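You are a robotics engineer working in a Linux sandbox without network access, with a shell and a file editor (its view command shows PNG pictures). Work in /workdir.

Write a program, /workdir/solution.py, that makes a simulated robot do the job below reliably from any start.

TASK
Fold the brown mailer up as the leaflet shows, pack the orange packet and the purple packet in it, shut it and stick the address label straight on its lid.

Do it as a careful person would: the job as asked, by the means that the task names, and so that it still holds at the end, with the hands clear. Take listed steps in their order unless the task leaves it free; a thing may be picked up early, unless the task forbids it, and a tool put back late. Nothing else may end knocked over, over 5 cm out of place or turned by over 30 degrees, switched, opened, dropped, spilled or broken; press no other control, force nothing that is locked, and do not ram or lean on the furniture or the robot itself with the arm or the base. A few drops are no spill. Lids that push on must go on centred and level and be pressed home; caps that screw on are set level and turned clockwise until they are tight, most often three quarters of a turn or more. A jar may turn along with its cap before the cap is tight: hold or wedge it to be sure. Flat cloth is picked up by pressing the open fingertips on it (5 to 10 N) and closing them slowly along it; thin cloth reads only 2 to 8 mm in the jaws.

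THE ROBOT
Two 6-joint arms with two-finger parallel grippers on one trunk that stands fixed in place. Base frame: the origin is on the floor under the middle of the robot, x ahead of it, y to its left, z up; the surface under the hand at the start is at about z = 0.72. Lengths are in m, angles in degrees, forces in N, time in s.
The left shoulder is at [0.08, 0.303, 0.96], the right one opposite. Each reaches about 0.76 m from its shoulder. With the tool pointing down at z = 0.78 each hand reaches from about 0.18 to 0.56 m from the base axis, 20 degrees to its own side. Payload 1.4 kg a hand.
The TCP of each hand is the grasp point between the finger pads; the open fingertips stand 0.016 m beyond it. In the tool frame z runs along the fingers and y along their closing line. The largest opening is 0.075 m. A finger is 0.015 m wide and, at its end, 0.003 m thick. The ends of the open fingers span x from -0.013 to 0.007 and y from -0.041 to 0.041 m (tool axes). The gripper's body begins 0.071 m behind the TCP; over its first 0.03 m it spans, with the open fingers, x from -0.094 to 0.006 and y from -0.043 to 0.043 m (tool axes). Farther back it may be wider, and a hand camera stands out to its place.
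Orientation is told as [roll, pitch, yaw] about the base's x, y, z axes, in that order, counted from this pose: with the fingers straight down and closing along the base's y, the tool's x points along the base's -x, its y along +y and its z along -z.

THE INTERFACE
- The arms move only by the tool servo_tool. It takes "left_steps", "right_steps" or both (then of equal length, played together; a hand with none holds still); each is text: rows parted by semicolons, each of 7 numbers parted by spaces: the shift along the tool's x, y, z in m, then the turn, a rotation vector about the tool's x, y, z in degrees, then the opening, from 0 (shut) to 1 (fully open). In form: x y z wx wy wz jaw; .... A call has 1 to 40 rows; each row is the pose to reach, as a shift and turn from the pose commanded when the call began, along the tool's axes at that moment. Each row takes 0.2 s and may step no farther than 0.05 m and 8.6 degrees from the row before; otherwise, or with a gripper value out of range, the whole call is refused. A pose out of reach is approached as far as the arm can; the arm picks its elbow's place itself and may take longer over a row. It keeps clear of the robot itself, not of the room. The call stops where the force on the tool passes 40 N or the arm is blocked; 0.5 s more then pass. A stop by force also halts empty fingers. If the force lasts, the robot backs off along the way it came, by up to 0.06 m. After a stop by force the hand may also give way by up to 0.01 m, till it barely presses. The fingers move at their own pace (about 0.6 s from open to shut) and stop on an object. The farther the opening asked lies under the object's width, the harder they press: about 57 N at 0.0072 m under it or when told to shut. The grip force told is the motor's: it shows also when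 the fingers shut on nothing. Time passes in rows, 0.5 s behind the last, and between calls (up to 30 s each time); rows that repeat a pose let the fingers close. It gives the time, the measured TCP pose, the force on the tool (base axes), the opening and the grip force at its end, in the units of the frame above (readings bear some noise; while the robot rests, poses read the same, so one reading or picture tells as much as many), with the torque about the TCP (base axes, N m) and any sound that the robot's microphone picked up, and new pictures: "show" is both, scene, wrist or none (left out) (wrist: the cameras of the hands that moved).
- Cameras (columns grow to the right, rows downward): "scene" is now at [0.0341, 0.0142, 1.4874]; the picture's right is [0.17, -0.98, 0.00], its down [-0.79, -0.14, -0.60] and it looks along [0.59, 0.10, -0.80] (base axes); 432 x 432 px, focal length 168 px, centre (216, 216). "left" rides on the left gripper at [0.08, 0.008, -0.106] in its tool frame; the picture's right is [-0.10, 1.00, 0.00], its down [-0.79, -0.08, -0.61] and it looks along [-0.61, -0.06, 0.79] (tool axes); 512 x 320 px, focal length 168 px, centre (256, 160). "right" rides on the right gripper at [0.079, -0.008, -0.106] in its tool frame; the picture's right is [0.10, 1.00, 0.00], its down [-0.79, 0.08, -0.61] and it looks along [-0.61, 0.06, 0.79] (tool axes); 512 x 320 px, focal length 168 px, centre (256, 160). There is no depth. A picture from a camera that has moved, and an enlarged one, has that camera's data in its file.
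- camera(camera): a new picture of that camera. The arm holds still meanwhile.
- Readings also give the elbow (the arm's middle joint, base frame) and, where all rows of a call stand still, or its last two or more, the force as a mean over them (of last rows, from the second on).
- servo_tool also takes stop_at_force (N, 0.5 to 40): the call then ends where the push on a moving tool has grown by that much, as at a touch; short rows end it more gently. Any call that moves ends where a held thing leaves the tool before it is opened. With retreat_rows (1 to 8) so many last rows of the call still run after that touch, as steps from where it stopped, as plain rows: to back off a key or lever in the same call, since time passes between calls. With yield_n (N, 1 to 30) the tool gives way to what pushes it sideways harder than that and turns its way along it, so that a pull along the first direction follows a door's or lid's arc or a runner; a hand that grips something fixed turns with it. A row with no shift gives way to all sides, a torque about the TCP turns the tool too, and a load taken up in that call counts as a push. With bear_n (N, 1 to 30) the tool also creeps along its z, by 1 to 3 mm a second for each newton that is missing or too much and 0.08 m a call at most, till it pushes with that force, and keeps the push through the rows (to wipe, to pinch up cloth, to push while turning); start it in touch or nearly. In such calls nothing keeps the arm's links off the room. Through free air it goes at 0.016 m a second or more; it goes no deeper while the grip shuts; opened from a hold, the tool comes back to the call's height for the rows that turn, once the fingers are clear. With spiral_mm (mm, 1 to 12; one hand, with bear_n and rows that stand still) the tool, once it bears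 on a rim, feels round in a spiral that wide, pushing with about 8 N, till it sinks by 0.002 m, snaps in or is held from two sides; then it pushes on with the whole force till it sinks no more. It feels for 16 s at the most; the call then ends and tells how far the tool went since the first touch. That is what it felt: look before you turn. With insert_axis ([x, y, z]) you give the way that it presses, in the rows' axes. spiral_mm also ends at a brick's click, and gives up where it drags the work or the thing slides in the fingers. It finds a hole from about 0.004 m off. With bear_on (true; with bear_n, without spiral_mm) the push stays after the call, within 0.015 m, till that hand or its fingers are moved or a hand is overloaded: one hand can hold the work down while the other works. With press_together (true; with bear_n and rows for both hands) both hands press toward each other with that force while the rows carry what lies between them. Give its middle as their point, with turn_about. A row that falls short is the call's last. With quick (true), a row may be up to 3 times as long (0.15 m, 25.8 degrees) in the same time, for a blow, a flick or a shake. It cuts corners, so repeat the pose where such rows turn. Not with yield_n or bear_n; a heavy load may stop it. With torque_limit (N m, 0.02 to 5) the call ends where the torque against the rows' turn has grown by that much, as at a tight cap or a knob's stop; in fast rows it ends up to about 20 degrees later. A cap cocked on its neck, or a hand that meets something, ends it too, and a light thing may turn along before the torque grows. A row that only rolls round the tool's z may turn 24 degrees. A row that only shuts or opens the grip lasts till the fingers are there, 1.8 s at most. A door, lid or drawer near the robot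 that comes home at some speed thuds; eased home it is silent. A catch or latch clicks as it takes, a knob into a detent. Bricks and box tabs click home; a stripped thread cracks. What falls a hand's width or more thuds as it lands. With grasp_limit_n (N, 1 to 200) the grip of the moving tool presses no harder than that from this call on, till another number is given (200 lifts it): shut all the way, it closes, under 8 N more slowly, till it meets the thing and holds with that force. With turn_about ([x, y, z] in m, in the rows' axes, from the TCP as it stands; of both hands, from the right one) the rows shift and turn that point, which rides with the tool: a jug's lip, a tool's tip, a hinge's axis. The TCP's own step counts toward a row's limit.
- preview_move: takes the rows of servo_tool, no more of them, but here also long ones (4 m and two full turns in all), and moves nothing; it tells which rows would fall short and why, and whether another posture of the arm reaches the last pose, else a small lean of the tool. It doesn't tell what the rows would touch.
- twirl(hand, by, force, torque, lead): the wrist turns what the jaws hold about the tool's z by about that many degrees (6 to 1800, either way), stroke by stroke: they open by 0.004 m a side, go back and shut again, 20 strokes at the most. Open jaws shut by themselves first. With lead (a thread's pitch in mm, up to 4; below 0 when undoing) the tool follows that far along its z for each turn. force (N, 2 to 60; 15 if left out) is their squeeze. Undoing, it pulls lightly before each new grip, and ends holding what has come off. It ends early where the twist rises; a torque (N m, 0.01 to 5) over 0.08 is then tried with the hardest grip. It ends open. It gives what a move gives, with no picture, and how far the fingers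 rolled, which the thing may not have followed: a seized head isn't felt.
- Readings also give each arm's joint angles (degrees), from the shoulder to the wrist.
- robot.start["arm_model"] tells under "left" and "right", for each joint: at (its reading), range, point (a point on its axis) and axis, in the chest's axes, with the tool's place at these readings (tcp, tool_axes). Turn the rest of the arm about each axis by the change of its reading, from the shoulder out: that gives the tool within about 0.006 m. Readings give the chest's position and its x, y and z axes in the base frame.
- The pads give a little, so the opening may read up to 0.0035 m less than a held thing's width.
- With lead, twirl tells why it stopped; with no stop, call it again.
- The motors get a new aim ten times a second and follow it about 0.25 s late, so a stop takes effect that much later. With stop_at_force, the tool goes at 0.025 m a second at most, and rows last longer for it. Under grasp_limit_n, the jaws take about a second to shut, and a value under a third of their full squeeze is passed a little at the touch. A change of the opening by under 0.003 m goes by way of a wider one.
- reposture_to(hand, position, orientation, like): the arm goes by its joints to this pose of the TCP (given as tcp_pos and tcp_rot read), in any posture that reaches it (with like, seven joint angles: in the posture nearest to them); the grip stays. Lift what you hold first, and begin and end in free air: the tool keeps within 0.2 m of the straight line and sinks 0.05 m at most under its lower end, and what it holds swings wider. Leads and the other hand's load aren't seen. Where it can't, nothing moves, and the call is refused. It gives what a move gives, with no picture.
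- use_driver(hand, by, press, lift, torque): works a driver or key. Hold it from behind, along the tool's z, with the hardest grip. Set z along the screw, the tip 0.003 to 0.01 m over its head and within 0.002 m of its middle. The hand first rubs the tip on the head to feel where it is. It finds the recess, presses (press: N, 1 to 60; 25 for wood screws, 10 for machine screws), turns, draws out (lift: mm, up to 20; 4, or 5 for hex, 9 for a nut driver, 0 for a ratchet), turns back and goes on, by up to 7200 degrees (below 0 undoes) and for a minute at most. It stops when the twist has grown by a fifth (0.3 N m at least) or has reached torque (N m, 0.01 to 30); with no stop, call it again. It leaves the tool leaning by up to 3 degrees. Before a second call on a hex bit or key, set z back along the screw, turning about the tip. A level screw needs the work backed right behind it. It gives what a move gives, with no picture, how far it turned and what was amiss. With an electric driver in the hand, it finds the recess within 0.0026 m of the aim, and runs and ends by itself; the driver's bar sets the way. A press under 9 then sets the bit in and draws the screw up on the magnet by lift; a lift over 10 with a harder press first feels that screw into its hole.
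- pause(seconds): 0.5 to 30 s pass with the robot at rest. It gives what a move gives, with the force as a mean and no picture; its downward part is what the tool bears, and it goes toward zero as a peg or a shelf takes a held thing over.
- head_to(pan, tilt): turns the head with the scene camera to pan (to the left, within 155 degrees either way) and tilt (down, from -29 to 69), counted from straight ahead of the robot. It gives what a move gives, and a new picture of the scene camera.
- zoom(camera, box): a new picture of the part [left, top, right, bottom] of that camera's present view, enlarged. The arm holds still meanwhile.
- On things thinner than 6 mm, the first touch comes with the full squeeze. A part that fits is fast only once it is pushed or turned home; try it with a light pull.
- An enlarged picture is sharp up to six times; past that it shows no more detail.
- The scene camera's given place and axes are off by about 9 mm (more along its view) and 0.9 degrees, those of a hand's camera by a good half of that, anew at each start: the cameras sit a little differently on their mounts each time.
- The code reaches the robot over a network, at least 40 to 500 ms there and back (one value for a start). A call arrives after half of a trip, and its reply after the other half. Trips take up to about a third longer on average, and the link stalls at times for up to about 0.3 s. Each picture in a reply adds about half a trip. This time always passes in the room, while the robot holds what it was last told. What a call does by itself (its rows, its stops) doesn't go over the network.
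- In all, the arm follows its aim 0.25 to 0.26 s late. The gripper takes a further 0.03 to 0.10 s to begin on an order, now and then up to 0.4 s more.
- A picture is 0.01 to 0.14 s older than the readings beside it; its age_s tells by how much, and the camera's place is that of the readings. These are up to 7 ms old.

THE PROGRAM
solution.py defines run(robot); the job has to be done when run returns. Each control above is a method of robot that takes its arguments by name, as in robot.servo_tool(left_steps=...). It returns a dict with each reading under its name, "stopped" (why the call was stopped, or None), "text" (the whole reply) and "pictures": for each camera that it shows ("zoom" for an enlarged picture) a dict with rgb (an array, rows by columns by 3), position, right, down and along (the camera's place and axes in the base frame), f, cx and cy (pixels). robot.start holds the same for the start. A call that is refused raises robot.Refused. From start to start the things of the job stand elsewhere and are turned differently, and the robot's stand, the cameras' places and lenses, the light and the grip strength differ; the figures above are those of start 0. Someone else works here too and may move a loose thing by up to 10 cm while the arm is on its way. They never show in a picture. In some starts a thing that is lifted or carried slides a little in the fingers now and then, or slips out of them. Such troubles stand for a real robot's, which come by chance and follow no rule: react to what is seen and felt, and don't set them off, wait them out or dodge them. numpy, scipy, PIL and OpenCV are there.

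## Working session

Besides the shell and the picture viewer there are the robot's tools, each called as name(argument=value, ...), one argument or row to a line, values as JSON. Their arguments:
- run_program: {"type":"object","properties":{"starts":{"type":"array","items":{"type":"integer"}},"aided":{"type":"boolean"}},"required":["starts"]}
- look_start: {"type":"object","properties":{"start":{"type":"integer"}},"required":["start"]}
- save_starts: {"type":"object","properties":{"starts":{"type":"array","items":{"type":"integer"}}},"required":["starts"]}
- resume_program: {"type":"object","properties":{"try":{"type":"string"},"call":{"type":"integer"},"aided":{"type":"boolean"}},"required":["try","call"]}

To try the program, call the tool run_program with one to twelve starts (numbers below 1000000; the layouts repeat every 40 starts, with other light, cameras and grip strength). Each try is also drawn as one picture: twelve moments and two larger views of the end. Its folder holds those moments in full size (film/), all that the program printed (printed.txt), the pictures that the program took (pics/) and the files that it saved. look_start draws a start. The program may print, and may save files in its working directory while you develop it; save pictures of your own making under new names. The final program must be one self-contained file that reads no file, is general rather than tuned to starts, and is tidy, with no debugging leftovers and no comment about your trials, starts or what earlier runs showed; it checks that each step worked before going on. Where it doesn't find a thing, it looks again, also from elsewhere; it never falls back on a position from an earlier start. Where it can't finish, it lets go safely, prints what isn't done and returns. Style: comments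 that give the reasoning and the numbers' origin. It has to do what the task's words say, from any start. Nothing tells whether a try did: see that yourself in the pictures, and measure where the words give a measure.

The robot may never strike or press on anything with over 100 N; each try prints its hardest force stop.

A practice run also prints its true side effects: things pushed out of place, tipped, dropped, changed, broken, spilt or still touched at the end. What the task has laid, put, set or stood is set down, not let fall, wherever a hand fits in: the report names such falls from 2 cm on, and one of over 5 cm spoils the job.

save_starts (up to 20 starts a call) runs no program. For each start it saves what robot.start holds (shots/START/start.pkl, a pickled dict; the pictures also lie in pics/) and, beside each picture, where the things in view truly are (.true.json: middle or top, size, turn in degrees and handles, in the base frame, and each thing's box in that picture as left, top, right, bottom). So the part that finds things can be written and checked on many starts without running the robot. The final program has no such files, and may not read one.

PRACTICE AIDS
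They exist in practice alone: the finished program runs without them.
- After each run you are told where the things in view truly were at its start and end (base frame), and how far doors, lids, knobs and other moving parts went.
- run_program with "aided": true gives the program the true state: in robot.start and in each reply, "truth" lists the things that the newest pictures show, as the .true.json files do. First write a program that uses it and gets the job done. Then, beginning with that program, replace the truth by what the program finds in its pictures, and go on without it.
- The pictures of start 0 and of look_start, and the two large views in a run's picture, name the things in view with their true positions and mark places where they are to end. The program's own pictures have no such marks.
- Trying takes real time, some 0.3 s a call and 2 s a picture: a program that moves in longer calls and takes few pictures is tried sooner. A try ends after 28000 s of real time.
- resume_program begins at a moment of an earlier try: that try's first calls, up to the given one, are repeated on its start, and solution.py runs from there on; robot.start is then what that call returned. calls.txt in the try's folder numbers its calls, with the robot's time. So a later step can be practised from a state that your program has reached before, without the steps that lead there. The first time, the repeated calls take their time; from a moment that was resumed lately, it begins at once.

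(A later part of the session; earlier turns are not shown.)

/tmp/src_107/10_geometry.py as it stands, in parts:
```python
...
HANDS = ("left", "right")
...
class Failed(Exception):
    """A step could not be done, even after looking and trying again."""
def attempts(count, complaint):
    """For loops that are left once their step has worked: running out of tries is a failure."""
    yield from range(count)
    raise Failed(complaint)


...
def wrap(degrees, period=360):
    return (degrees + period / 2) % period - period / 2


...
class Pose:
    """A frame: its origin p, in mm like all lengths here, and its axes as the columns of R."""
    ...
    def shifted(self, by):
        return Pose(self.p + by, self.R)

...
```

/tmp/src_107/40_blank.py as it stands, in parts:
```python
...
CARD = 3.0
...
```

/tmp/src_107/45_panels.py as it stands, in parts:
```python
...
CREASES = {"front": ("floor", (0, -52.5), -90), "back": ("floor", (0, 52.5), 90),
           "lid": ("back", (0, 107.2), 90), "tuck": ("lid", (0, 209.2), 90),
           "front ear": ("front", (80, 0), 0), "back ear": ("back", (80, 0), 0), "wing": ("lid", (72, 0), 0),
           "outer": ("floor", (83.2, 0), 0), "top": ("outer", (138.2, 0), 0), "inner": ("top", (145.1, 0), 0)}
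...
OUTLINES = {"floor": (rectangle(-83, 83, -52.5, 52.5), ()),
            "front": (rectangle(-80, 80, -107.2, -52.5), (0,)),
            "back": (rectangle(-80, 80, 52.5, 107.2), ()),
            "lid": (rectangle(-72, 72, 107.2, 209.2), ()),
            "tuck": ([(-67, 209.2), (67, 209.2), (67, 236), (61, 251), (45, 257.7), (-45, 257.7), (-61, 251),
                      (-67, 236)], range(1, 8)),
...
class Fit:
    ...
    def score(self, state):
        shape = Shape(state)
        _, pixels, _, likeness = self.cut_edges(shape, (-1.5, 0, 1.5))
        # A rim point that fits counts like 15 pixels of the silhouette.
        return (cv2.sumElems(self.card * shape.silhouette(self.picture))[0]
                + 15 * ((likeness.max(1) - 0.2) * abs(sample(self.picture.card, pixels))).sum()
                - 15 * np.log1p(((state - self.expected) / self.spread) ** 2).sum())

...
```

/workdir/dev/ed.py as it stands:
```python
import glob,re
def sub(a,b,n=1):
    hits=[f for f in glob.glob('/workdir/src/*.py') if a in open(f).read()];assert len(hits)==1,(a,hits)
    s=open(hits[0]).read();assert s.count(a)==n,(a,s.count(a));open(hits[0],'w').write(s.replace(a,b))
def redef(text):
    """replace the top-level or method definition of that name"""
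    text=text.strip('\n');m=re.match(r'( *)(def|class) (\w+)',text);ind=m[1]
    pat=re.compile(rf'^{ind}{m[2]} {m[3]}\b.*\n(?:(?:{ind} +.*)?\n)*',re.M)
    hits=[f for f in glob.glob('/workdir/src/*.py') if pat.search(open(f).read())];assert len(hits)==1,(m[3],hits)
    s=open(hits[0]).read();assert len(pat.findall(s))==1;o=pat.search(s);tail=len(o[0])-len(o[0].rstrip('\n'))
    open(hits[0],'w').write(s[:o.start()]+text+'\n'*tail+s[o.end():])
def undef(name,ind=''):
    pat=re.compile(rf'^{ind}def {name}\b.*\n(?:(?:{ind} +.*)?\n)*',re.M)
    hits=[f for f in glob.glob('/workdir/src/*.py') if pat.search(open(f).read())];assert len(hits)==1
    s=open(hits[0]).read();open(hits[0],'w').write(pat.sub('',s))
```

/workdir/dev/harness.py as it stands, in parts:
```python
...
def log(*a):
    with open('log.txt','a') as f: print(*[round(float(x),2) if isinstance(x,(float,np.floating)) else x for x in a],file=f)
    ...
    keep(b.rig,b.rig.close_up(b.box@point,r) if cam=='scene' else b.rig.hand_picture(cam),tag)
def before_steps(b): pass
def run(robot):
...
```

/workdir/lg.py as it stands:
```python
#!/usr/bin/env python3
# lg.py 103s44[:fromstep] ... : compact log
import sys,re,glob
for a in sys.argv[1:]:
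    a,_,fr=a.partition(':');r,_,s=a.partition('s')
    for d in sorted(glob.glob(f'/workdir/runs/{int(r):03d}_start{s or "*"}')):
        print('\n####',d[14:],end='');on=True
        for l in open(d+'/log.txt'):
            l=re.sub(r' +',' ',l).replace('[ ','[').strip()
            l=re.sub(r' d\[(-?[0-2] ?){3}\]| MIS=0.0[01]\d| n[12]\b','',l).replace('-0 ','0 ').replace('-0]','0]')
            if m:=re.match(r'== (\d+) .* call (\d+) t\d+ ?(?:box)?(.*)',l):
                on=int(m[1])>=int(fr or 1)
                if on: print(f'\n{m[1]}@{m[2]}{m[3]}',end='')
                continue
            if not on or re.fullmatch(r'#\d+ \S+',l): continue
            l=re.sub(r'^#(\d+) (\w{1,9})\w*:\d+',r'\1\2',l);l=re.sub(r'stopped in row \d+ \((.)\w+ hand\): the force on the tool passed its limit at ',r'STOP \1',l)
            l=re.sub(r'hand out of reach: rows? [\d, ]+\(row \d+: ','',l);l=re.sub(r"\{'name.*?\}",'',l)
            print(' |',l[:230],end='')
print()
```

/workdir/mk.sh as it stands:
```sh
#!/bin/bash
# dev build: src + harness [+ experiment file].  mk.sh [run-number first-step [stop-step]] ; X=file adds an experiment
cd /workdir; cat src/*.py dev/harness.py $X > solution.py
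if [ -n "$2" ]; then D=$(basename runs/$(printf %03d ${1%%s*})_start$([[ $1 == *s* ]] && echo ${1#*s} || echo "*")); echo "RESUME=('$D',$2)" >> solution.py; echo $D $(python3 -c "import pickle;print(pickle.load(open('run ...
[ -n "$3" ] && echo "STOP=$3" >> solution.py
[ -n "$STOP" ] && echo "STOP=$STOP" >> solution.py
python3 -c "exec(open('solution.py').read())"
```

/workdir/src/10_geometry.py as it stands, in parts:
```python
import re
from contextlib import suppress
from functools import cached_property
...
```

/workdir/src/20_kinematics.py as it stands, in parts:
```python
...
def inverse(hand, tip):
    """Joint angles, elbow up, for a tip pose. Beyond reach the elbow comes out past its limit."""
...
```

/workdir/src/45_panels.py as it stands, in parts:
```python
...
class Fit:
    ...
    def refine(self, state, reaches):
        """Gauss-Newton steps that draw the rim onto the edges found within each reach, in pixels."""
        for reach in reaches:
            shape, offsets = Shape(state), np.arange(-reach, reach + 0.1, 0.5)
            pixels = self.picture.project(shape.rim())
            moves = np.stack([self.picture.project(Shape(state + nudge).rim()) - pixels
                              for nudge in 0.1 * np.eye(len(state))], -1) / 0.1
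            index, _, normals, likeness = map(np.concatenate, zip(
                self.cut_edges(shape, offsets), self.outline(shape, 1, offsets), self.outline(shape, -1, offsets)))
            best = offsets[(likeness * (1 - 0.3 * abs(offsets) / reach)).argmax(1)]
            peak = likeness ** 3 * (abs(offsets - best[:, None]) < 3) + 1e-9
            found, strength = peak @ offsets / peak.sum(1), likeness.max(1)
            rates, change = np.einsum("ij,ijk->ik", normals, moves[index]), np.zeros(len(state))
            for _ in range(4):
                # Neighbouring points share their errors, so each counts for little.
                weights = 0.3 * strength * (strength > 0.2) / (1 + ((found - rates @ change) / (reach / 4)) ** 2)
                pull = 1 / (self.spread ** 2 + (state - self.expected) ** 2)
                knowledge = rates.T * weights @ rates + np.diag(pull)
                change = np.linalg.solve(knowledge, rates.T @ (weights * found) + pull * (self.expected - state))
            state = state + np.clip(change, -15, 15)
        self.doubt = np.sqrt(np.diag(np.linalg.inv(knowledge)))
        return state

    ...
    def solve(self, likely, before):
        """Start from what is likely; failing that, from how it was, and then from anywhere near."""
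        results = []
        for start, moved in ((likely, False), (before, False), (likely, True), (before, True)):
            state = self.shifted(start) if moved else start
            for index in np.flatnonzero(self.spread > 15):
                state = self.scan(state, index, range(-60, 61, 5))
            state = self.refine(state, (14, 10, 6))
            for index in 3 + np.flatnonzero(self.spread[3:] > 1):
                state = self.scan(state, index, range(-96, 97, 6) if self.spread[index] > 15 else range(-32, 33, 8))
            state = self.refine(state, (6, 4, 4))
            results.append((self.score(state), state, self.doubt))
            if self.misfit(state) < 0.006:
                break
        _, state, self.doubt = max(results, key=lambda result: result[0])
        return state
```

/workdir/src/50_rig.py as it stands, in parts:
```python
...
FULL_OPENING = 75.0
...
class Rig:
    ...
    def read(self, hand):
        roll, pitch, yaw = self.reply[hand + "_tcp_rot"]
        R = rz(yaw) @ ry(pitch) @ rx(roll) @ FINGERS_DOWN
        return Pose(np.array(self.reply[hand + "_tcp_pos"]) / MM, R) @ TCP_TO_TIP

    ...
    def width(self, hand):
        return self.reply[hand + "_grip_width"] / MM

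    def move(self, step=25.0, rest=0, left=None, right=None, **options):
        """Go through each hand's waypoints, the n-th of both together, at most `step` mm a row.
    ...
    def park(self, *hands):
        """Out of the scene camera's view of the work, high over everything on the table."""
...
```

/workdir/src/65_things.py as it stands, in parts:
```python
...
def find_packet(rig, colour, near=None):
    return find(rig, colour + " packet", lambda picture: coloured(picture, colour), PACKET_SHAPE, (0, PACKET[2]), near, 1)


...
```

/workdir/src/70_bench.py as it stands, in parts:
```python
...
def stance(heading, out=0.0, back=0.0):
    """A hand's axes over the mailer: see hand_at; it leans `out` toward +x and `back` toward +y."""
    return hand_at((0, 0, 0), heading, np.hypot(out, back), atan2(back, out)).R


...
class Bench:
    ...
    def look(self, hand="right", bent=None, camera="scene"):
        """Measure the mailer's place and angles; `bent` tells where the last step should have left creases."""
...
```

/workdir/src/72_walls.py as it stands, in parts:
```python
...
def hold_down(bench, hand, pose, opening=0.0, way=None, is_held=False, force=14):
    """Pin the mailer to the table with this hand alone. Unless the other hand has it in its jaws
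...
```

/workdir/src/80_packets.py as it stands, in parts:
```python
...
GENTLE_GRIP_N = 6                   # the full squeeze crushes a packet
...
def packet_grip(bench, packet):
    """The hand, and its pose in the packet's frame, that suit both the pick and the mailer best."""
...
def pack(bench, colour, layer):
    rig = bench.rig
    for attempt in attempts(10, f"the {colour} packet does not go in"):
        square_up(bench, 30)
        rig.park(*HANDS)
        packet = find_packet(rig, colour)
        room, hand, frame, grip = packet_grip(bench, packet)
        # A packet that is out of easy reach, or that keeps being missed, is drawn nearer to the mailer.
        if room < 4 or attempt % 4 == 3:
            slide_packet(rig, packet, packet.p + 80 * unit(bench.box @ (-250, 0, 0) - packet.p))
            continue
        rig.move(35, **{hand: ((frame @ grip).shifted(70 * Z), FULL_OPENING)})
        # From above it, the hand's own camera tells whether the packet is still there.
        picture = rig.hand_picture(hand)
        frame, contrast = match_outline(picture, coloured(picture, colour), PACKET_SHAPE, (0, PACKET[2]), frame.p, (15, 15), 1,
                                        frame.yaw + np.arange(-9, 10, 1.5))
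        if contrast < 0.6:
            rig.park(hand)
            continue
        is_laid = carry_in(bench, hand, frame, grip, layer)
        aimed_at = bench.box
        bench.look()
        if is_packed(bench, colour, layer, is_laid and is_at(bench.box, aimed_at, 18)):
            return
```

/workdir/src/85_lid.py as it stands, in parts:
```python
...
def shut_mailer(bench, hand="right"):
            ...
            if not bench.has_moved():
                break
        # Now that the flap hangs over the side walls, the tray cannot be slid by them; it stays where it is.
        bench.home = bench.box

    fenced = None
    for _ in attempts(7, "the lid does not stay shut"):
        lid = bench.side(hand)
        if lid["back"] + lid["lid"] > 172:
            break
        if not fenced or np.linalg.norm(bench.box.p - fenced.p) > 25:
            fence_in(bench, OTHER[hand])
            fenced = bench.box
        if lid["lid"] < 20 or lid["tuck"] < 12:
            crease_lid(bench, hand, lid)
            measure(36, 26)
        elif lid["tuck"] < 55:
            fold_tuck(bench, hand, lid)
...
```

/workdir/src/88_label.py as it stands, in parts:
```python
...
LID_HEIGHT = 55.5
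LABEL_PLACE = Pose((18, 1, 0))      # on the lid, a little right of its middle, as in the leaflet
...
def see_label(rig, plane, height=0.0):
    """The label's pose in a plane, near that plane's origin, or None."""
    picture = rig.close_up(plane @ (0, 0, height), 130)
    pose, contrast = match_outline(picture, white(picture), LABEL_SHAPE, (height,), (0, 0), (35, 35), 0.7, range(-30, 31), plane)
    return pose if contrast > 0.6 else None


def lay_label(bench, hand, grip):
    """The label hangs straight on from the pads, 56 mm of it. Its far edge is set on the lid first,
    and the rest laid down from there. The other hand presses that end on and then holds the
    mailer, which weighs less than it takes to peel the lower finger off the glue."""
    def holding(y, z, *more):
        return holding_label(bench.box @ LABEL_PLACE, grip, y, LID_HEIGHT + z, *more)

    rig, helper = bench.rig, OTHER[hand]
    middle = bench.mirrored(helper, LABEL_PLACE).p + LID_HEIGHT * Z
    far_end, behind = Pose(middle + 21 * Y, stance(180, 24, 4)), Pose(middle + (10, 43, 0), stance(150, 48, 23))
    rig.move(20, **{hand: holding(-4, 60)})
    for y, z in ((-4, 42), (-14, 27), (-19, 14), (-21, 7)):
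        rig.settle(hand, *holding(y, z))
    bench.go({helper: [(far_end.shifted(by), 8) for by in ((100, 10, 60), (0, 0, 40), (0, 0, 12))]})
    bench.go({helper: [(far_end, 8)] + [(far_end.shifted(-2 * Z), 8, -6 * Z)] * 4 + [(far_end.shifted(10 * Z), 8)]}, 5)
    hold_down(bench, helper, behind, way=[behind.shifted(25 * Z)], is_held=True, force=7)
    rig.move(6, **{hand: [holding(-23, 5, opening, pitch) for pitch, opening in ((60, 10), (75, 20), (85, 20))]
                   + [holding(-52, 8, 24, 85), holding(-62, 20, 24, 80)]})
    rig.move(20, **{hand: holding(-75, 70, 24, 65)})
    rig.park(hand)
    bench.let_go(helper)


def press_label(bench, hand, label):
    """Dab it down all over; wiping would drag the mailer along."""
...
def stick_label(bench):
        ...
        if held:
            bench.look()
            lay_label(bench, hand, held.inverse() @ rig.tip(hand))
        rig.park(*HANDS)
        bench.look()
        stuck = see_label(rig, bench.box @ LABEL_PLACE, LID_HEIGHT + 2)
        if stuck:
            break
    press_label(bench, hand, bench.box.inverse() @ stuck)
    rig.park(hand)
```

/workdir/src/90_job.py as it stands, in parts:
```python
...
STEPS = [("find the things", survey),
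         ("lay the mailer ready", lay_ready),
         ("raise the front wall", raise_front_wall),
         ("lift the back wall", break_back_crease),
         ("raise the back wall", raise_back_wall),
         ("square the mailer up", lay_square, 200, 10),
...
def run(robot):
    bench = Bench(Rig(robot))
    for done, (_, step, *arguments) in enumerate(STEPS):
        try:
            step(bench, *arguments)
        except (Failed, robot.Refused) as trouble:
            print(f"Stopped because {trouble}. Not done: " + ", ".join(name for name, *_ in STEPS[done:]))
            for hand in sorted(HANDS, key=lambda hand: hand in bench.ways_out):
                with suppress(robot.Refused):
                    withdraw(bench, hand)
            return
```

```bash
cd /workdir && for n in 130 133 134 141 143; do echo -n "$n: "; ls runs | grep "^$n" | sed 's/.*start//' | awk '{printf "%d ", $1%40}'; echo; done; df -h /workdir | tail -1; cat sum.sh; cat brief.sh
python3 - <<'E'
exec(open('dev/ed.py').read())
sub('import re\nfrom contextlib','''"""Fold the mailer, pack the two packets, shut it and label it.

The flat blank first serves as the target by which both arms and all cameras are calibrated, and is
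then slid to face the robot. The folds follow in the leaflet's order (see STEPS): one hand pins the
mailer while the other bends a crease far enough to allow for its spring. After each step a model of
the 17 panels is fitted to a picture, which tells where the mailer lies and whether the fold has held.

Lengths are in mm, angles in degrees and forces in N. Sizes and colours of things are measured on
pictures of them, and the creases' strength and spring on the card itself. Places on the mailer follow
from the blank's sizes (CREASES, OUTLINES). The hands' stances are those in which the gripper's body
and its camera clear the standing panels and the other hand, within the joints' ranges.
"""
import re
from contextlib''')
sub('''        self.doubt = np.sqrt(np.diag(np.linalg.inv(knowledge)))
''','')
sub('results.append((self.score(state), state, self.doubt))','results.append(state)')
sub('''        _, state, self.doubt = max(results, key=lambda result: result[0])
        return state
''','''        return max(results, key=self.score)
''')
sub('''        if lid["back"] + lid["lid"] > 172:
''','''        # A shut lid makes 180 degrees with the back wall's bend; one that has sprung open makes 145.
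        if lid["back"] + lid["lid"] > 167:
''')
sub('''    press_label(bench, hand, bench.box.inverse() @ stuck)
    rig.park(hand)
''','''    press_label(bench, hand, bench.box.inverse() @ stuck)
    stuck = label_on_lid(bench)
    if not stuck or abs(wrap(stuck.yaw - bench.box.yaw)) > 6:
        raise Failed("the label does not lie straight on the lid")
''')
sub('''        rig.park(*HANDS)
        bench.look()
        stuck = see_label(rig, bench.box @ LABEL_PLACE, LID_HEIGHT + 2)
''','''        stuck = label_on_lid(bench)
''')
sub('''def lay_label(bench''','''def label_on_lid(bench):
    bench.rig.park(*HANDS)
    bench.look()
    return see_label(bench.rig, bench.box @ LABEL_PLACE, LID_HEIGHT + 2)


def lay_label(bench''')
sub('''        except (Failed, robot.Refused) as trouble:
''','''        except Exception as trouble:        # whatever it is, no hand may be left bearing on the work
''')
E
cat > /tmp/x_withdraw.py <<'E'
def _boom(b):
    rig=b.rig
    hold_down(b,"right",Pose((46, 48, CARD), stance(180, 40, -1)), 64)
    packet=find_packet(rig,"orange",b.packets["orange"])
    room,hand,frame,grip=packet_grip(b,packet);log(room,hand)
    pick=frame@grip
    rig.move(35,**{hand:(pick.shifted(70*Z),FULL_OPENING)});rig.move(15,**{hand:pick});rig.move(rest=5,grasp_limit_n=GENTLE_GRIP_N,**{hand:(pick,0)})
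    rig.move(15,**{hand:pick.shifted(60*Z)});log('w',rig.width(hand))
    STEPS[:]=[("boom",lambda b:next(attempts(0,"it is a test")))]
    global Bench,Rig
    B,R=Bench,Rig;Bench=lambda r:b;Rig=lambda r:None
    try: real_run(rig.robot)
    finally: Bench,Rig=B,R
STEPS[2]=("boom",_boom)
E
sed -i 's/^def before_steps(b): pass/def before_steps(b): pass\nreal_run=run/' dev/harness.py
X=/tmp/x_withdraw.py ./mk.sh 143s153 2 3
```

```text
130: 3 5 6 7 13 14 17 21 26 33 
133: 25 0 1 2 4 8 9 10 11 12 15 17 
134: 20 22 23 24 25 27 28 4 11 16 18 19 
141: 29 30 31 32 34 35 36 37 38 39 4 19 
143: 30 36 1 2 3 6 7 17 19 25 26 33 
/dev/vda        252G   22G   60G  27% /
#!/bin/bash
cd /workdir; N=${1:-$(ls runs | tail -1 | cut -c1-3)}; for d in runs/${N}_*; do echo $d $(grep "^==" $d/log.txt | tail -1) $(grep -E "^EXC|^label" $d/log.txt | cut -c1-70); done
#!/bin/bash
# brief.sh 130s47 "2|4|8" : short log of some steps
cd /workdir; ./lg.py $1:0 | sed -E 's/#[0-9]+ match[^|]*\|//g; s/ (mv|d)\[[^]]*\]//g; s/[0-9]+(has_moved|hold_down|lay_ready) \|//g; s/#[0-9]+ find[^|]*\|?//g' | grep -E "^(####|($2)@)" | cut -c1-${3:-400}
143_start153 202
```

resume_program(
  try="143_start153",
  call=202,
  aided=true,
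)

```text
start 153: the program ran to its end; ended at 325 s after 18 calls; force stops 0; side effects: none; picture: runs/145_start153/film.png
truly, at the start (base frame, m): brown mailer middle [0.355, -0.185, 0.721], turned 34.0 degrees; orange packet middle [0.398, 0.129, 0.728], turned 165.0 degrees; brown mailer inside top [0.353, -0.182, 0.723], turned 34.0 degrees; purple packet middle [0.557, 0.115, 0.728], turned -31.0 degrees; address label middle [0.36, -0.419, 0.795], turned -95.0 degrees; axle cap middle [0.345, 0.484, 0.742], turned 81.0 degrees; paper bobbin middle [0.42, 0.56, 0.777], turned -118.0 degrees; brown mailer front wall middle [0.4, -0.252, 0.721], turned to 0.0 degrees (shut 90.0, open 0.0); brown mailer left front ear middle [0.314, -0.308, 0.721], turned to -0.0 degrees (shut 90.0, open 0.0); pin cap middle [0.28, 0.485, 0.738], turned -47.0 degrees; label feeder middle [0.408, -0.423, 0.757], turned -95.0 degrees; bobbin cradle middle [0.365, 0.53, 0.73], turned -90.0 degrees; brown mailer left outer wall middle [0.263, -0.247, 0.721], turned to -0.0 degrees (shut 90.0, open 0.0); wooden hub middle [0.29, 0.565, 0.746], turned -118.0 degrees; brown mailer left wall top middle [0.237, -0.264, 0.721], turned to 0.0 degrees (shut 90.0, open 0.0); brown mailer right front ear middle [0.485, -0.194, 0.721], turned to -0.0 degrees (shut 90.0, open 0.0)
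truly, at the end (base frame, m): brown mailer middle [0.37, 0.128, 0.722], turned -83.0 degrees; orange packet middle [0.319, 0.392, 0.728], turned -162.0 degrees; brown mailer inside top [0.374, 0.129, 0.723], turned -83.0 degrees; purple packet middle [0.636, 0.306, 0.728], turned -23.0 degrees; address label middle [0.36, -0.419, 0.795], turned -95.0 degrees; pin cap middle [0.28, 0.485, 0.738], turned -47.0 degrees; wooden hub middle [0.29, 0.565, 0.746], turned -118.0 degrees; axle cap middle [0.345, 0.484, 0.742], turned 81.0 degrees; label feeder middle [0.408, -0.423, 0.757], turned -95.0 degrees; bobbin cradle middle [0.365, 0.53, 0.73], turned -90.0 degrees; paper bobbin middle [0.42, 0.56, 0.777], turned -118.0 degrees; brown mailer left inner wall middle [0.348, 0.299, 0.722], turned to -0.0 degrees (shut 90.0, open 0.0); brown mailer left wall top middle [0.351, 0.269, 0.722], turned to 0.0 degrees (shut 90.0, open 0.0); brown mailer left front ear middle [0.279, 0.22, 0.722], turned to 0.3 degrees (shut 90.0, open 0.0); brown mailer left outer wall middle [0.355, 0.238, 0.722], turned to 0.0 degrees (shut 90.0, open 0.0); side guide middle [0.35, -0.71, 0.728], turned -90.0 degrees
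truly, parts that move: brown mailer front wall turns from 90 (shut) to 0 (open) degrees: 0 at the start, 0 to 0.4 on the way, 0.3 at the end; brown mailer left front ear turns from 90 (shut) to 0 (open) degrees: -0 at the start, -0 to 0.3 on the way, 0.3 at the end; brown mailer left outer wall turns from 90 (shut) to 0 (open) degrees: -0 at the start, -0 to -0 on the way, 0 at the end; brown mailer left wall top turns from 90 (shut) to 0 (open) degrees: 0 at the start, 0 to 0 on the way, 0 at the end; brown mailer right front ear turns from 90 (shut) to 0 (open) degrees: -0 at the start, -0 to 0.4 on the way, 0.4 at the end; brown mailer left inner wall turns from 90 (shut) to 0 (open) degrees: -0 at the start, -0 to -0 on the way, -0 at the end; brown mailer right back ear turns from 90 (shut) to 0 (open) degrees: 0.2 at the start, 0.2 to 0.2 on the way, 0.2 at the end; brown mailer back wall turns from 90 (shut) to 0 (open) degrees: -0 at the start, -0 to -0 on the way, -0 at the end
Stopped because it is a test. Not done: boom
```

```bash
cd /workdir && cat runs/145*/log.txt runs/145*/printed.txt; cat runs/145*/trace.txt | cut -c1-150
```

```text
== 2 boom call 202 t284 box [374 118] -85
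#204 has_moved:4 d[0 -2 1]
#207 hold_down:17 d[0 -3 1]
#208 find orange packet [333 389] 15 c0.87 n1 d[4 1 0]
24.8 left
w 47.5
   ! 213 withdraw:5 stopped in row 14 (left hand): the force on the tool changed by as much as was asked
== 3 lift the back wall call 220 t325 box [374 119] -85
Stopped because it is a test. Not done: boom
#203 t290 run:16 d[0 -2 1] |r [46 49 88] e[0 1 0] F[ 4 -7  1] w64.2
#205 t292 run:16 d[0 -2 1] |r [46 47 14] e[ 0 -1  2] F[1 0 1] w64.2
#206 t295 run:16 d[1 -3 1] |r [48 42  1] e[-23  16  28] F[ 7 -3 27] w64.3
#209 t298 run:16 d[0 -3 1] |l [271 -25  76] e[ 0 -2  1] F[1 0 3] w74.9 H28
#210 t300 run:16 d[0 -3 1] |l [271 -24   6] e[ 0 -1  1] F[0 1 4] w74.9 H28
#211 t304 run:16 d[0 -3 1] |l [272 -24   6] e[ 1 -1  1] F[-1  3  0] w47.5 H28
#212 t305 run:16 d[0 -3 1] |l [271 -24  66] e[-1 -1  1] F[ 0  0 -4] w47.5 H29
#213 t309 withdraw:5 d[1 -3 1] |l [270 -26   5] e[0 0 0] F[-1  0 -3] w47.5 H5
#214 t313 withdraw:7 d[1 -3 1] |l [271 -25 199] e[ 1  1 -1] F[-2  1 -4] w72.4 H6
#215 t314 park:3 d[1 -3 1] |l [ 348 -101  230] e[1 1 0] F[-2 -1 -3] w72.4 H6
#217 t319 withdraw:3 d[1 -3 1] |r [170 -38 116] e[ 0 -3 -4] F[-2  4 -1] w63.9
#219 t322 withdraw:7 d[1 -3 1] |r [170 -38 198] e[ 1  0 -2] F[ 0 -1 -2] w75.2
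#220 t325 park:3 d[1 -3 1] |r [ 560 -188  230] e[1 0 0] F[-5 -3 -1] w75.2
```

```bash
cd /workdir && ./mk.sh
```

```text
(no output)
```

run_program(
  starts=[200,205,208,209,210,212,213,214,215,216,218,221],
)

```text
start 200: the program ran to its end; ended at 1028 s after 468 calls; force stops 0; side effects: none; picture: runs/146_start200/film.png
truly, at the start (base frame, m): brown mailer middle [0.425, 0.105, 0.721], turned -138.0 degrees; orange packet middle [0.396, 0.525, 0.728], turned -61.0 degrees; brown mailer inside top [0.428, 0.102, 0.723], turned -138.0 degrees; purple packet middle [0.382, 0.354, 0.728], turned 18.0 degrees; address label middle [0.372, -0.267, 0.795], turned -81.0 degrees; brown mailer right inner wall middle [0.296, -0.01, 0.721], turned to 0.0 degrees (shut 90.0, open 0.0); brown mailer right wall top middle [0.319, 0.01, 0.721], turned to 0.0 degrees (shut 90.0, open 0.0); brown mailer right outer wall middle [0.342, 0.031, 0.721], turned to -0.0 degrees (shut 90.0, open 0.0); brown mailer right front ear middle [0.296, 0.095, 0.721], turned to -0.0 degrees (shut 90.0, open 0.0); brown mailer right back ear middle [0.4, -0.022, 0.721], turned to 0.0 degrees (shut 90.0, open 0.0); brown mailer front wall middle [0.372, 0.164, 0.721], turned to 0.0 degrees (shut 90.0, open 0.0); brown mailer right lid wing middle [0.462, -0.075, 0.721], turned to 0.0 degrees (shut 90.0, open 0.0); brown mailer back wall middle [0.478, 0.045, 0.721], turned to -0.0 degrees (shut 90.0, open 0.0); brown mailer lid middle [0.53, -0.014, 0.721], turned to -0.0 degrees (shut 90.0, open 0.0); label feeder middle [0.42, -0.26, 0.757], turned -81.0 degrees; brown mailer left front ear middle [0.449, 0.232, 0.721], turned to -0.0 degrees (shut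 90.0, open 0.0)
truly, at the end (base frame, m): brown mailer middle [0.398, -0.017, 0.721], turned -66.0 degrees; purple packet middle [0.4, -0.02, 0.747], turned -66.0 degrees; address label middle [0.404, -0.036, 0.776], turned -67.0 degrees; die spring middle [0.26, -0.534, 0.73], turned -90.0 degrees; side guide middle [0.35, -0.51, 0.728], turned -90.0 degrees; die spring middle [0.26, -0.586, 0.73], turned -90.0 degrees; side guide middle [0.35, -0.56, 0.728], turned -90.0 degrees; die spring middle [0.26, -0.638, 0.73], turned -90.0 degrees; pressure bar middle [0.355, -0.62, 0.726], turned -90.0 degrees; feed block middle [0.455, -0.525, 0.738], turned -90.0 degrees; pin cap middle [0.28, 0.685, 0.738], turned -47.0 degrees; die spring middle [0.26, -0.69, 0.73], turned -90.0 degrees; axle cap middle [0.345, 0.684, 0.742], turned 81.0 degrees; label feeder middle [0.42, -0.26, 0.757], turned -81.0 degrees; pressure bar middle [0.355, -0.68, 0.726], turned -90.0 degrees; slotted cheek middle [0.47, -0.615, 0.749], turned -90.0 degrees
truly, parts that move: brown mailer right inner wall turns from 90 (shut) to 0 (open) degrees: 0 at the start, -2 to 101.1 on the way, 93.5 at the end; brown mailer right wall top turns from 90 (shut) to 0 (open) degrees: 0 at the start, -0.6 to 99.1 on the way, 85.7 at the end; brown mailer right outer wall turns from 90 (shut) to 0 (open) degrees: -0 at the start, -0.3 to 90.5 on the way, 89.5 at the end; brown mailer right front ear turns from 90 (shut) to 0 (open) degrees: -0 at the start, -38.3 to 153.3 on the way, 89.4 at the end; brown mailer right back ear turns from 90 (shut) to 0 (open) degrees: 0 at the start, -27.8 to 153.3 on the way, 89.4 at the end; brown mailer front wall turns from 90 (shut) to 0 (open) degrees: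 0 at the start, 0 to 149.2 on the way, 88.3 at the end; brown mailer right lid wing turns from 90 (shut) to 0 (open) degrees: 0 at the start, -0.1 to 156.3 on the way, 92.6 at the end; brown mailer back wall turns from 90 (shut) to 0 (open) degrees: -0 at the start, -0.1 to 148.3 on the way, 90 at the end

start 205: the program ran to its end; ended at 1323 s after 562 calls; force stops 3, the hardest at 46 N; side effects: none; picture: runs/146_start205/film.png
truly, at the start (base frame, m): brown mailer middle [0.425, 0.038, 0.721], turned -88.0 degrees; orange packet middle [0.342, 0.403, 0.728], turned 167.0 degrees; brown mailer inside top [0.429, 0.038, 0.723], turned -88.0 degrees; purple packet middle [0.547, 0.32, 0.728], turned 10.0 degrees; address label middle [0.346, -0.329, 0.795], turned -65.0 degrees; brown mailer left inner wall middle [0.42, 0.21, 0.721], turned to 0.0 degrees (shut 90.0, open 0.0); brown mailer left wall top middle [0.421, 0.18, 0.721], turned to 0.0 degrees (shut 90.0, open 0.0); brown mailer left front ear middle [0.343, 0.138, 0.721], turned to -0.0 degrees (shut 90.0, open 0.0); brown mailer left outer wall middle [0.422, 0.149, 0.721], turned to -0.0 degrees (shut 90.0, open 0.0); brown mailer left back ear middle [0.5, 0.143, 0.721], turned to 0.0 degrees (shut 90.0, open 0.0); label feeder middle [0.39, -0.309, 0.757], turned -65.0 degrees; brown mailer front wall middle [0.346, 0.036, 0.721], turned to 0.0 degrees (shut 90.0, open 0.0); brown mailer back wall middle [0.505, 0.041, 0.721], turned to -0.0 degrees (shut 90.0, open 0.0); brown mailer left lid wing middle [0.581, 0.135, 0.721], turned to 0.0 degrees (shut 90.0, open 0.0); die spring middle [0.31, -0.584, 0.73], turned -90.0 degrees; side guide middle [0.4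, -0.56, 0.728], turned -90.0 degrees
truly, at the end (base frame, m): brown mailer middle [0.404, -0.013, 0.721], turned -62.0 degrees; purple packet middle [0.406, -0.016, 0.747], turned -63.0 degrees; address label middle [0.415, -0.03, 0.776], turned -63.0 degrees; die spring middle [0.31, -0.584, 0.73], turned -90.0 degrees; label feeder middle [0.389, -0.309, 0.757], turned -65.0 degrees; side guide middle [0.4, -0.56, 0.728], turned -90.0 degrees; pin cap middle [0.33, 0.635, 0.738], turned -47.0 degrees; die spring middle [0.31, -0.636, 0.73], turned -90.0 degrees; side guide middle [0.4, -0.61, 0.728], turned -90.0 degrees; axle cap middle [0.395, 0.634, 0.742], turned 81.0 degrees; die spring middle [0.31, -0.688, 0.73], turned -90.0 degrees; wooden hub middle [0.34, 0.715, 0.746], turned -118.0 degrees; pressure bar middle [0.405, -0.67, 0.726], turned -90.0 degrees; feed block middle [0.505, -0.575, 0.738], turned -90.0 degrees; bobbin cradle middle [0.415, 0.68, 0.73], turned -90.0 degrees; die spring middle [0.31, -0.74, 0.73], turned -90.0 degrees
truly, parts that move: brown mailer left inner wall turns from 90 (shut) to 0 (open) degrees: 0 at the start, -3 to 102 on the way, 97.5 at the end; brown mailer left wall top turns from 90 (shut) to 0 (open) degrees: 0 at the start, -0.4 to 98.3 on the way, 81.7 at the end; brown mailer left front ear turns from 90 (shut) to 0 (open) degrees: -0 at the start, -28.8 to 158.6 on the way, 89.4 at the end; brown mailer left outer wall turns from 90 (shut) to 0 (open) degrees: -0 at the start, -0 to 91 on the way, 89.5 at the end; brown mailer left back ear turns from 90 (shut) to 0 (open) degrees: 0 at the start, -24.5 to 146.8 on the way, 89.4 at the end; brown mailer front wall turns from 90 (shut) to 0 (open)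 degrees: 0 at the start, 0 to 147.1 on the way, 86.1 at the end; brown mailer back wall turns from 90 (shut) to 0 (open) degrees: -0 at the start, -0.1 to 146.7 on the way, 86.8 at the end; brown mailer left lid wing turns from 90 (shut) to 0 (open) degrees: 0 at the start, 0 to 165.7 on the way, 96.6 at the end

start 208: the program ran to its end; ended at 1105 s after 493 calls; force stops 0; side effects: none; picture: runs/146_start208/film.png
truly, at the start (base frame, m): brown mailer middle [0.436, 0.087, 0.721], turned -118.0 degrees; orange packet middle [0.392, 0.325, 0.728], turned 73.0 degrees; brown mailer inside top [0.44, 0.085, 0.723], turned -118.0 degrees; purple packet middle [0.534, 0.403, 0.728], turned 55.0 degrees; address label middle [0.558, -0.336, 0.795], turned -88.0 degrees; brown mailer right front ear middle [0.319, 0.033, 0.721], turned to -0.0 degrees (shut 90.0, open 0.0); brown mailer right inner wall middle [0.356, -0.065, 0.721], turned to 0.0 degrees (shut 90.0, open 0.0); brown mailer right wall top middle [0.37, -0.038, 0.721], turned to 0.0 degrees (shut 90.0, open 0.0); brown mailer right outer wall middle [0.385, -0.011, 0.721], turned to -0.0 degrees (shut 90.0, open 0.0); brown mailer front wall middle [0.366, 0.124, 0.721], turned to 0.0 degrees (shut 90.0, open 0.0); brown mailer right back ear middle [0.458, -0.04, 0.721], turned to 0.0 degrees (shut 90.0, open 0.0); brown mailer left front ear middle [0.414, 0.215, 0.721], turned to -0.0 degrees (shut 90.0, open 0.0); brown mailer back wall middle [0.507, 0.05, 0.721], turned to -0.0 degrees (shut 90.0, open 0.0); brown mailer right lid wing middle [0.534, -0.068, 0.721], turned to 0.0 degrees (shut 90.0, open 0.0); brown mailer left outer wall middle [0.488,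 0.186, 0.721], turned to -0.0 degrees (shut 90.0, open 0.0); brown mailer left wall top middle [0.502, 0.213, 0.721], turned to 0.0 degrees (shut 90.0, open 0.0)
truly, at the end (base frame, m): brown mailer middle [0.39, -0.031, 0.721], turned -70.0 degrees; purple packet middle [0.391, -0.033, 0.747], turned -71.0 degrees; address label middle [0.397, -0.047, 0.776], turned -71.0 degrees; pin cap middle [0.38, 0.585, 0.738], turned -47.0 degrees; die spring middle [0.36, -0.634, 0.73], turned -90.0 degrees; axle cap middle [0.445, 0.584, 0.742], turned 81.0 degrees; wooden hub middle [0.39, 0.665, 0.746], turned -118.0 degrees; die spring middle [0.36, -0.686, 0.73], turned -90.0 degrees; side guide middle [0.45, -0.61, 0.728], turned -90.0 degrees; bobbin cradle middle [0.465, 0.63, 0.73], turned -90.0 degrees; side guide middle [0.45, -0.66, 0.728], turned -90.0 degrees; die spring middle [0.36, -0.738, 0.73], turned -90.0 degrees; paper bobbin middle [0.52, 0.66, 0.777], turned -118.0 degrees; pressure bar middle [0.455, -0.72, 0.726], turned -90.0 degrees; die spring middle [0.36, -0.79, 0.73], turned -90.0 degrees; feed block middle [0.555, -0.625, 0.738], turned -90.0 degrees
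truly, parts that move: brown mailer right front ear turns from 90 (shut) to 0 (open) degrees: -0 at the start, -33.5 to 152.9 on the way, 89.4 at the end; brown mailer right inner wall turns from 90 (shut) to 0 (open) degrees: 0 at the start, -3.8 to 101.5 on the way, 96.5 at the end; brown mailer right wall top turns from 90 (shut) to 0 (open) degrees: 0 at the start, -0.6 to 95.9 on the way, 82.7 at the end; brown mailer right outer wall turns from 90 (shut) to 0 (open) degrees: -0 at the start, -0.2 to 90.5 on the way, 89.5 at the end; brown mailer front wall turns from 90 (shut) to 0 (open) degrees: 0 at the start, 0 to 148.1 on the way, 86.5 at the end; brown mailer right back ear turns from 90 (shut) to 0 (open) degrees: 0 at the start, -14 to 150.9 on the way, 89.4 at the end; brown mailer left front ear turns from 90 (shut) to 0 (open) degrees: -0 at the start, -33.5 to 157.4 on the way, 89.4 at the end; brown mailer back wall turns from 90 (shut) to 0 (open) degrees: -0 at the start, -0 to 142.8 on the way, 88.4 at the end

start 209: the program ran to its end; ended at 1201 s after 577 calls; force stops 0; side effects: none; picture: runs/146_start209/film.png
truly, at the start (base frame, m): brown mailer middle [0.529, 0.116, 0.721], turned 66.0 degrees; orange packet middle [0.358, 0.354, 0.728], turned 150.0 degrees; brown mailer inside top [0.525, 0.118, 0.723], turned 66.0 degrees; purple packet middle [0.515, 0.419, 0.728], turned 177.0 degrees; address label middle [0.429, -0.281, 0.795], turned -101.0 degrees; brown mailer tuck flap middle [0.316, 0.209, 0.721], turned to -0.0 degrees (shut 90.0, open 0.0); brown mailer lid middle [0.384, 0.179, 0.721], turned to -0.0 degrees (shut 90.0, open 0.0); brown mailer right lid wing middle [0.42, 0.264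, 0.721], turned to 0.0 degrees (shut 90.0, open 0.0); brown mailer left lid wing middle [0.346, 0.096, 0.721], turned to 0.0 degrees (shut 90.0, open 0.0); brown mailer back wall middle [0.456, 0.148, 0.721], turned to -0.0 degrees (shut 90.0, open 0.0); brown mailer right back ear middle [0.498, 0.242, 0.721], turned to 0.0 degrees (shut 90.0, open 0.0); brown mailer left back ear middle [0.416, 0.053, 0.721], turned to 0.0 degrees (shut 90.0, open 0.0); brown mailer left inner wall middle [0.46, -0.042, 0.721], turned to 0.0 degrees (shut 90.0, open 0.0); brown mailer left wall top middle [0.472, -0.014, 0.721], turned to 0.0 degrees (shut 90.0, open 0.0); brown mailer left outer wall middle [0.485, 0.014, 0.721], turned to -0.0 degrees (shut 90.0, open 0.0); brown mailer right outer wall middle [0.574, 0.218, 0.721], turned to -0.0 degrees (shut 90.0, open 0.0)
truly, at the end (base frame, m): brown mailer middle [0.404, -0.018, 0.721], turned -68.0 degrees; purple packet middle [0.405, -0.022, 0.747], turned 112.0 degrees; address label middle [0.412, -0.036, 0.776], turned -68.0 degrees; die spring middle [0.31, -0.584, 0.73], turned -90.0 degrees; side guide middle [0.4, -0.56, 0.728], turned -90.0 degrees; die spring middle [0.31, -0.636, 0.73], turned -90.0 degrees; axle cap middle [0.395, 0.634, 0.742], turned 81.0 degrees; side guide middle [0.4, -0.61, 0.728], turned -90.0 degrees; die spring middle [0.31, -0.688, 0.73], turned -90.0 degrees; wooden hub middle [0.34, 0.715, 0.746], turned -118.0 degrees; label feeder middle [0.476, -0.29, 0.757], turned -101.0 degrees; pressure bar middle [0.405, -0.67, 0.726], turned -90.0 degrees; feed block middle [0.505, -0.575, 0.738], turned -90.0 degrees; bobbin cradle middle [0.415, 0.68, 0.73], turned -90.0 degrees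; die spring middle [0.31, -0.74, 0.73], turned -90.0 degrees; paper bobbin middle [0.47, 0.71, 0.777], turned -118.0 degrees
truly, parts that move: brown mailer tuck flap turns from 90 (shut) to 0 (open) degrees: -0 at the start, -1 to 124.1 on the way, 85.6 at the end; brown mailer lid turns from 90 (shut) to 0 (open) degrees: -0 at the start, -5.4 to 93.9 on the way, 93.6 at the end; brown mailer right lid wing turns from 90 (shut) to 0 (open) degrees: 0 at the start, -0.1 to 162 on the way, 92.3 at the end; brown mailer left lid wing turns from 90 (shut) to 0 (open) degrees: 0 at the start, -0.1 to 165.7 on the way, 97.4 at the end; brown mailer back wall turns from 90 (shut) to 0 (open) degrees: -0 at the start, -0.2 to 148.2 on the way, 89 at the end; brown mailer right back ear turns from 90 (shut) to 0 (open) degrees: 0 at the start, -27.8 to 153.2 on the way, 89.4 at the end; brown mailer left back ear turns from 90 (shut) to 0 (open) degrees: 0 at the start, -27.8 to 149.4 on the way, 89.4 at the end; brown mailer left inner wall turns from 90 (shut) to 0 (open) degrees: 0 at the start, -3.5 to 99.8 on the way, 96.2 at the end

start 210: the program ran to its end; ended at 1250 s after 577 calls; force stops 0; side effects: none; picture: runs/146_start210/film.png
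truly, at the start (base frame, m): brown mailer middle [0.441, 0.053, 0.721], turned 97.0 degrees; orange packet middle [0.443, 0.347, 0.728], turned -180.0 degrees; brown mailer inside top [0.438, 0.053, 0.723], turned 97.0 degrees; purple packet middle [0.589, 0.345, 0.728], turned -81.0 degrees; address label middle [0.399, -0.322, 0.795], turned -67.0 degrees; brown mailer right inner wall middle [0.421, 0.224, 0.721], turned to 0.0 degrees (shut 90.0, open 0.0); brown mailer right wall top middle [0.424, 0.194, 0.721], turned to 0.0 degrees (shut 90.0, open 0.0); brown mailer right back ear middle [0.351, 0.146, 0.721], turned to 0.0 degrees (shut 90.0, open 0.0); brown mailer right outer wall middle [0.428, 0.163, 0.721], turned to -0.0 degrees (shut 90.0, open 0.0); brown mailer right lid wing middle [0.272, 0.125, 0.721], turned to 0.0 degrees (shut 90.0, open 0.0); brown mailer right front ear middle [0.507, 0.165, 0.721], turned to -0.0 degrees (shut 90.0, open 0.0); brown mailer left lid wing middle [0.295, -0.057, 0.721], turned to 0.0 degrees (shut 90.0, open 0.0); brown mailer lid middle [0.284, 0.034, 0.721], turned to -0.0 degrees (shut 90.0, open 0.0); brown mailer back wall middle [0.362, 0.043, 0.721], turned to -0.0 degrees (shut 90.0, open 0.0); brown mailer left back ear middle [0.376, -0.058, 0.721], turned to 0.0 degrees (shut 90.0, open 0.0); brown mailer tuck flap middle [0.21, 0.025, 0.721], turned to -0.0 degrees (shut 90.0, open 0.0)
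truly, at the end (base frame, m): brown mailer middle [0.399, -0.006, 0.721], turned -67.0 degrees; purple packet middle [0.399, -0.009, 0.747], turned -66.0 degrees; address label middle [0.406, -0.023, 0.776], turned -67.0 degrees; die spring middle [0.36, -0.584, 0.73], turned -90.0 degrees; label feeder middle [0.443, -0.303, 0.757], turned -67.0 degrees; die spring middle [0.36, -0.636, 0.73], turned -90.0 degrees; pin cap middle [0.38, 0.635, 0.738], turned -47.0 degrees; side guide middle [0.45, -0.56, 0.728], turned -90.0 degrees; side guide middle [0.45, -0.61, 0.728], turned -90.0 degrees; die spring middle [0.36, -0.688, 0.73], turned -90.0 degrees; axle cap middle [0.445, 0.634, 0.742], turned 81.0 degrees; pressure bar middle [0.455, -0.67, 0.726], turned -90.0 degrees; die spring middle [0.36, -0.74, 0.73], turned -90.0 degrees; feed block middle [0.555, -0.575, 0.738], turned -90.0 degrees; bobbin cradle middle [0.465, 0.68, 0.73], turned -90.0 degrees; pressure bar middle [0.455, -0.73, 0.726], turned -90.0 degrees
truly, parts that move: brown mailer right inner wall turns from 90 (shut) to 0 (open) degrees: 0 at the start, -5.4 to 98.8 on the way, 94.7 at the end; brown mailer right wall top turns from 90 (shut) to 0 (open) degrees: 0 at the start, -0.6 to 98.5 on the way, 84.5 at the end; brown mailer right back ear turns from 90 (shut) to 0 (open) degrees: 0 at the start, -25.1 to 152.9 on the way, 89.4 at the end; brown mailer right outer wall turns from 90 (shut) to 0 (open) degrees: -0 at the start, -0.4 to 90.5 on the way, 89.5 at the end; brown mailer right lid wing turns from 90 (shut) to 0 (open) degrees: 0 at the start, -0.4 to 159.4 on the way, 92.3 at the end; brown mailer right front ear turns from 90 (shut) to 0 (open) degrees: -0 at the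 start, -27.5 to 154.3 on the way, 89.4 at the end; brown mailer left lid wing turns from 90 (shut) to 0 (open) degrees: 0 at the start, 0 to 162.8 on the way, 93.8 at the end; brown mailer lid turns from 90 (shut) to 0 (open) degrees: -0 at the start, -4.3 to 95 on the way, 94.9 at the end

start 212: the program ran to its end; ended at 1236 s after 582 calls; force stops 1, the hardest at 44 N; side effects: none; picture: runs/146_start212/film.png
truly, at the start (base frame, m): brown mailer middle [0.454, -0.031, 0.721], turned 33.0 degrees; orange packet middle [0.355, 0.31, 0.728], turned -37.0 degrees; brown mailer inside top [0.452, -0.028, 0.723], turned 33.0 degrees; purple packet middle [0.492, 0.3, 0.728], turned -68.0 degrees; address label middle [0.44, -0.312, 0.795], turned -61.0 degrees; brown mailer left wall top middle [0.336, -0.11, 0.721], turned to 0.0 degrees (shut 90.0, open 0.0); brown mailer left outer wall middle [0.361, -0.093, 0.721], turned to -0.0 degrees (shut 90.0, open 0.0); brown mailer left inner wall middle [0.31, -0.126, 0.721], turned to 0.0 degrees (shut 90.0, open 0.0); brown mailer left back ear middle [0.325, -0.022, 0.721], turned to 0.0 degrees (shut 90.0, open 0.0); brown mailer left front ear middle [0.412, -0.154, 0.721], turned to -0.0 degrees (shut 90.0, open 0.0); brown mailer left lid wing middle [0.289, 0.051, 0.721], turned to 0.0 degrees (shut 90.0, open 0.0); brown mailer back wall middle [0.41, 0.036, 0.721], turned to -0.0 degrees (shut 90.0, open 0.0); brown mailer tuck flap middle [0.325, 0.163, 0.721], turned to -0.0 degrees (shut 90.0, open 0.0); brown mailer front wall middle [0.498, -0.098, 0.721], turned to 0.0 degrees (shut 90.0, open 0.0); brown mailer lid middle [0.367, 0.101, 0.721], turned to -0.0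 degrees (shut 90.0, open 0.0); brown mailer right lid wing middle [0.443, 0.152, 0.721], turned to 0.0 degrees (shut 90.0, open 0.0)
truly, at the end (base frame, m): brown mailer middle [0.401, -0.016, 0.721], turned -67.0 degrees; purple packet middle [0.4, -0.022, 0.747], turned -68.0 degrees; address label middle [0.41, -0.033, 0.776], turned -67.0 degrees; axle cap middle [0.395, 0.584, 0.742], turned 81.0 degrees; die spring middle [0.31, -0.634, 0.73], turned -90.0 degrees; wooden hub middle [0.34, 0.665, 0.746], turned -118.0 degrees; side guide middle [0.4, -0.61, 0.728], turned -90.0 degrees; die spring middle [0.31, -0.686, 0.73], turned -90.0 degrees; bobbin cradle middle [0.415, 0.63, 0.73], turned -90.0 degrees; side guide middle [0.4, -0.66, 0.728], turned -90.0 degrees; paper bobbin middle [0.47, 0.66, 0.777], turned -118.0 degrees; label feeder middle [0.482, -0.289, 0.757], turned -61.0 degrees; die spring middle [0.31, -0.738, 0.73], turned -90.0 degrees; feed block middle [0.505, -0.625, 0.738], turned -90.0 degrees; pressure bar middle [0.405, -0.72, 0.726], turned -90.0 degrees; die spring middle [0.31, -0.79, 0.73], turned -90.0 degrees
truly, parts that move: brown mailer left wall top turns from 90 (shut) to 0 (open) degrees: 0 at the start, -0.3 to 98.4 on the way, 88.8 at the end; brown mailer left outer wall turns from 90 (shut) to 0 (open) degrees: -0 at the start, -0.1 to 90.9 on the way, 89.5 at the end; brown mailer left inner wall turns from 90 (shut) to 0 (open) degrees: 0 at the start, -4.9 to 109.1 on the way, 90.5 at the end; brown mailer left back ear turns from 90 (shut) to 0 (open) degrees: 0 at the start, -19.8 to 151.8 on the way, 89.4 at the end; brown mailer left front ear turns from 90 (shut) to 0 (open) degrees: -0 at the start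, -26.1 to 156.1 on the way, 89.4 at the end; brown mailer left lid wing turns from 90 (shut) to 0 (open) degrees: 0 at the start, 0 to 165.4 on the way, 97.4 at the end; brown mailer back wall turns from 90 (shut) to 0 (open) degrees: -0 at the start, -0.2 to 145 on the way, 88.3 at the end; brown mailer tuck flap turns from 90 (shut) to 0 (open) degrees: -0 at the start, -0.3 to 126.2 on the way, 84.8 at the end

start 213: the program ran to its end; ended at 1221 s after 553 calls; force stops 0; side effects: none; picture: runs/146_start213/film.png
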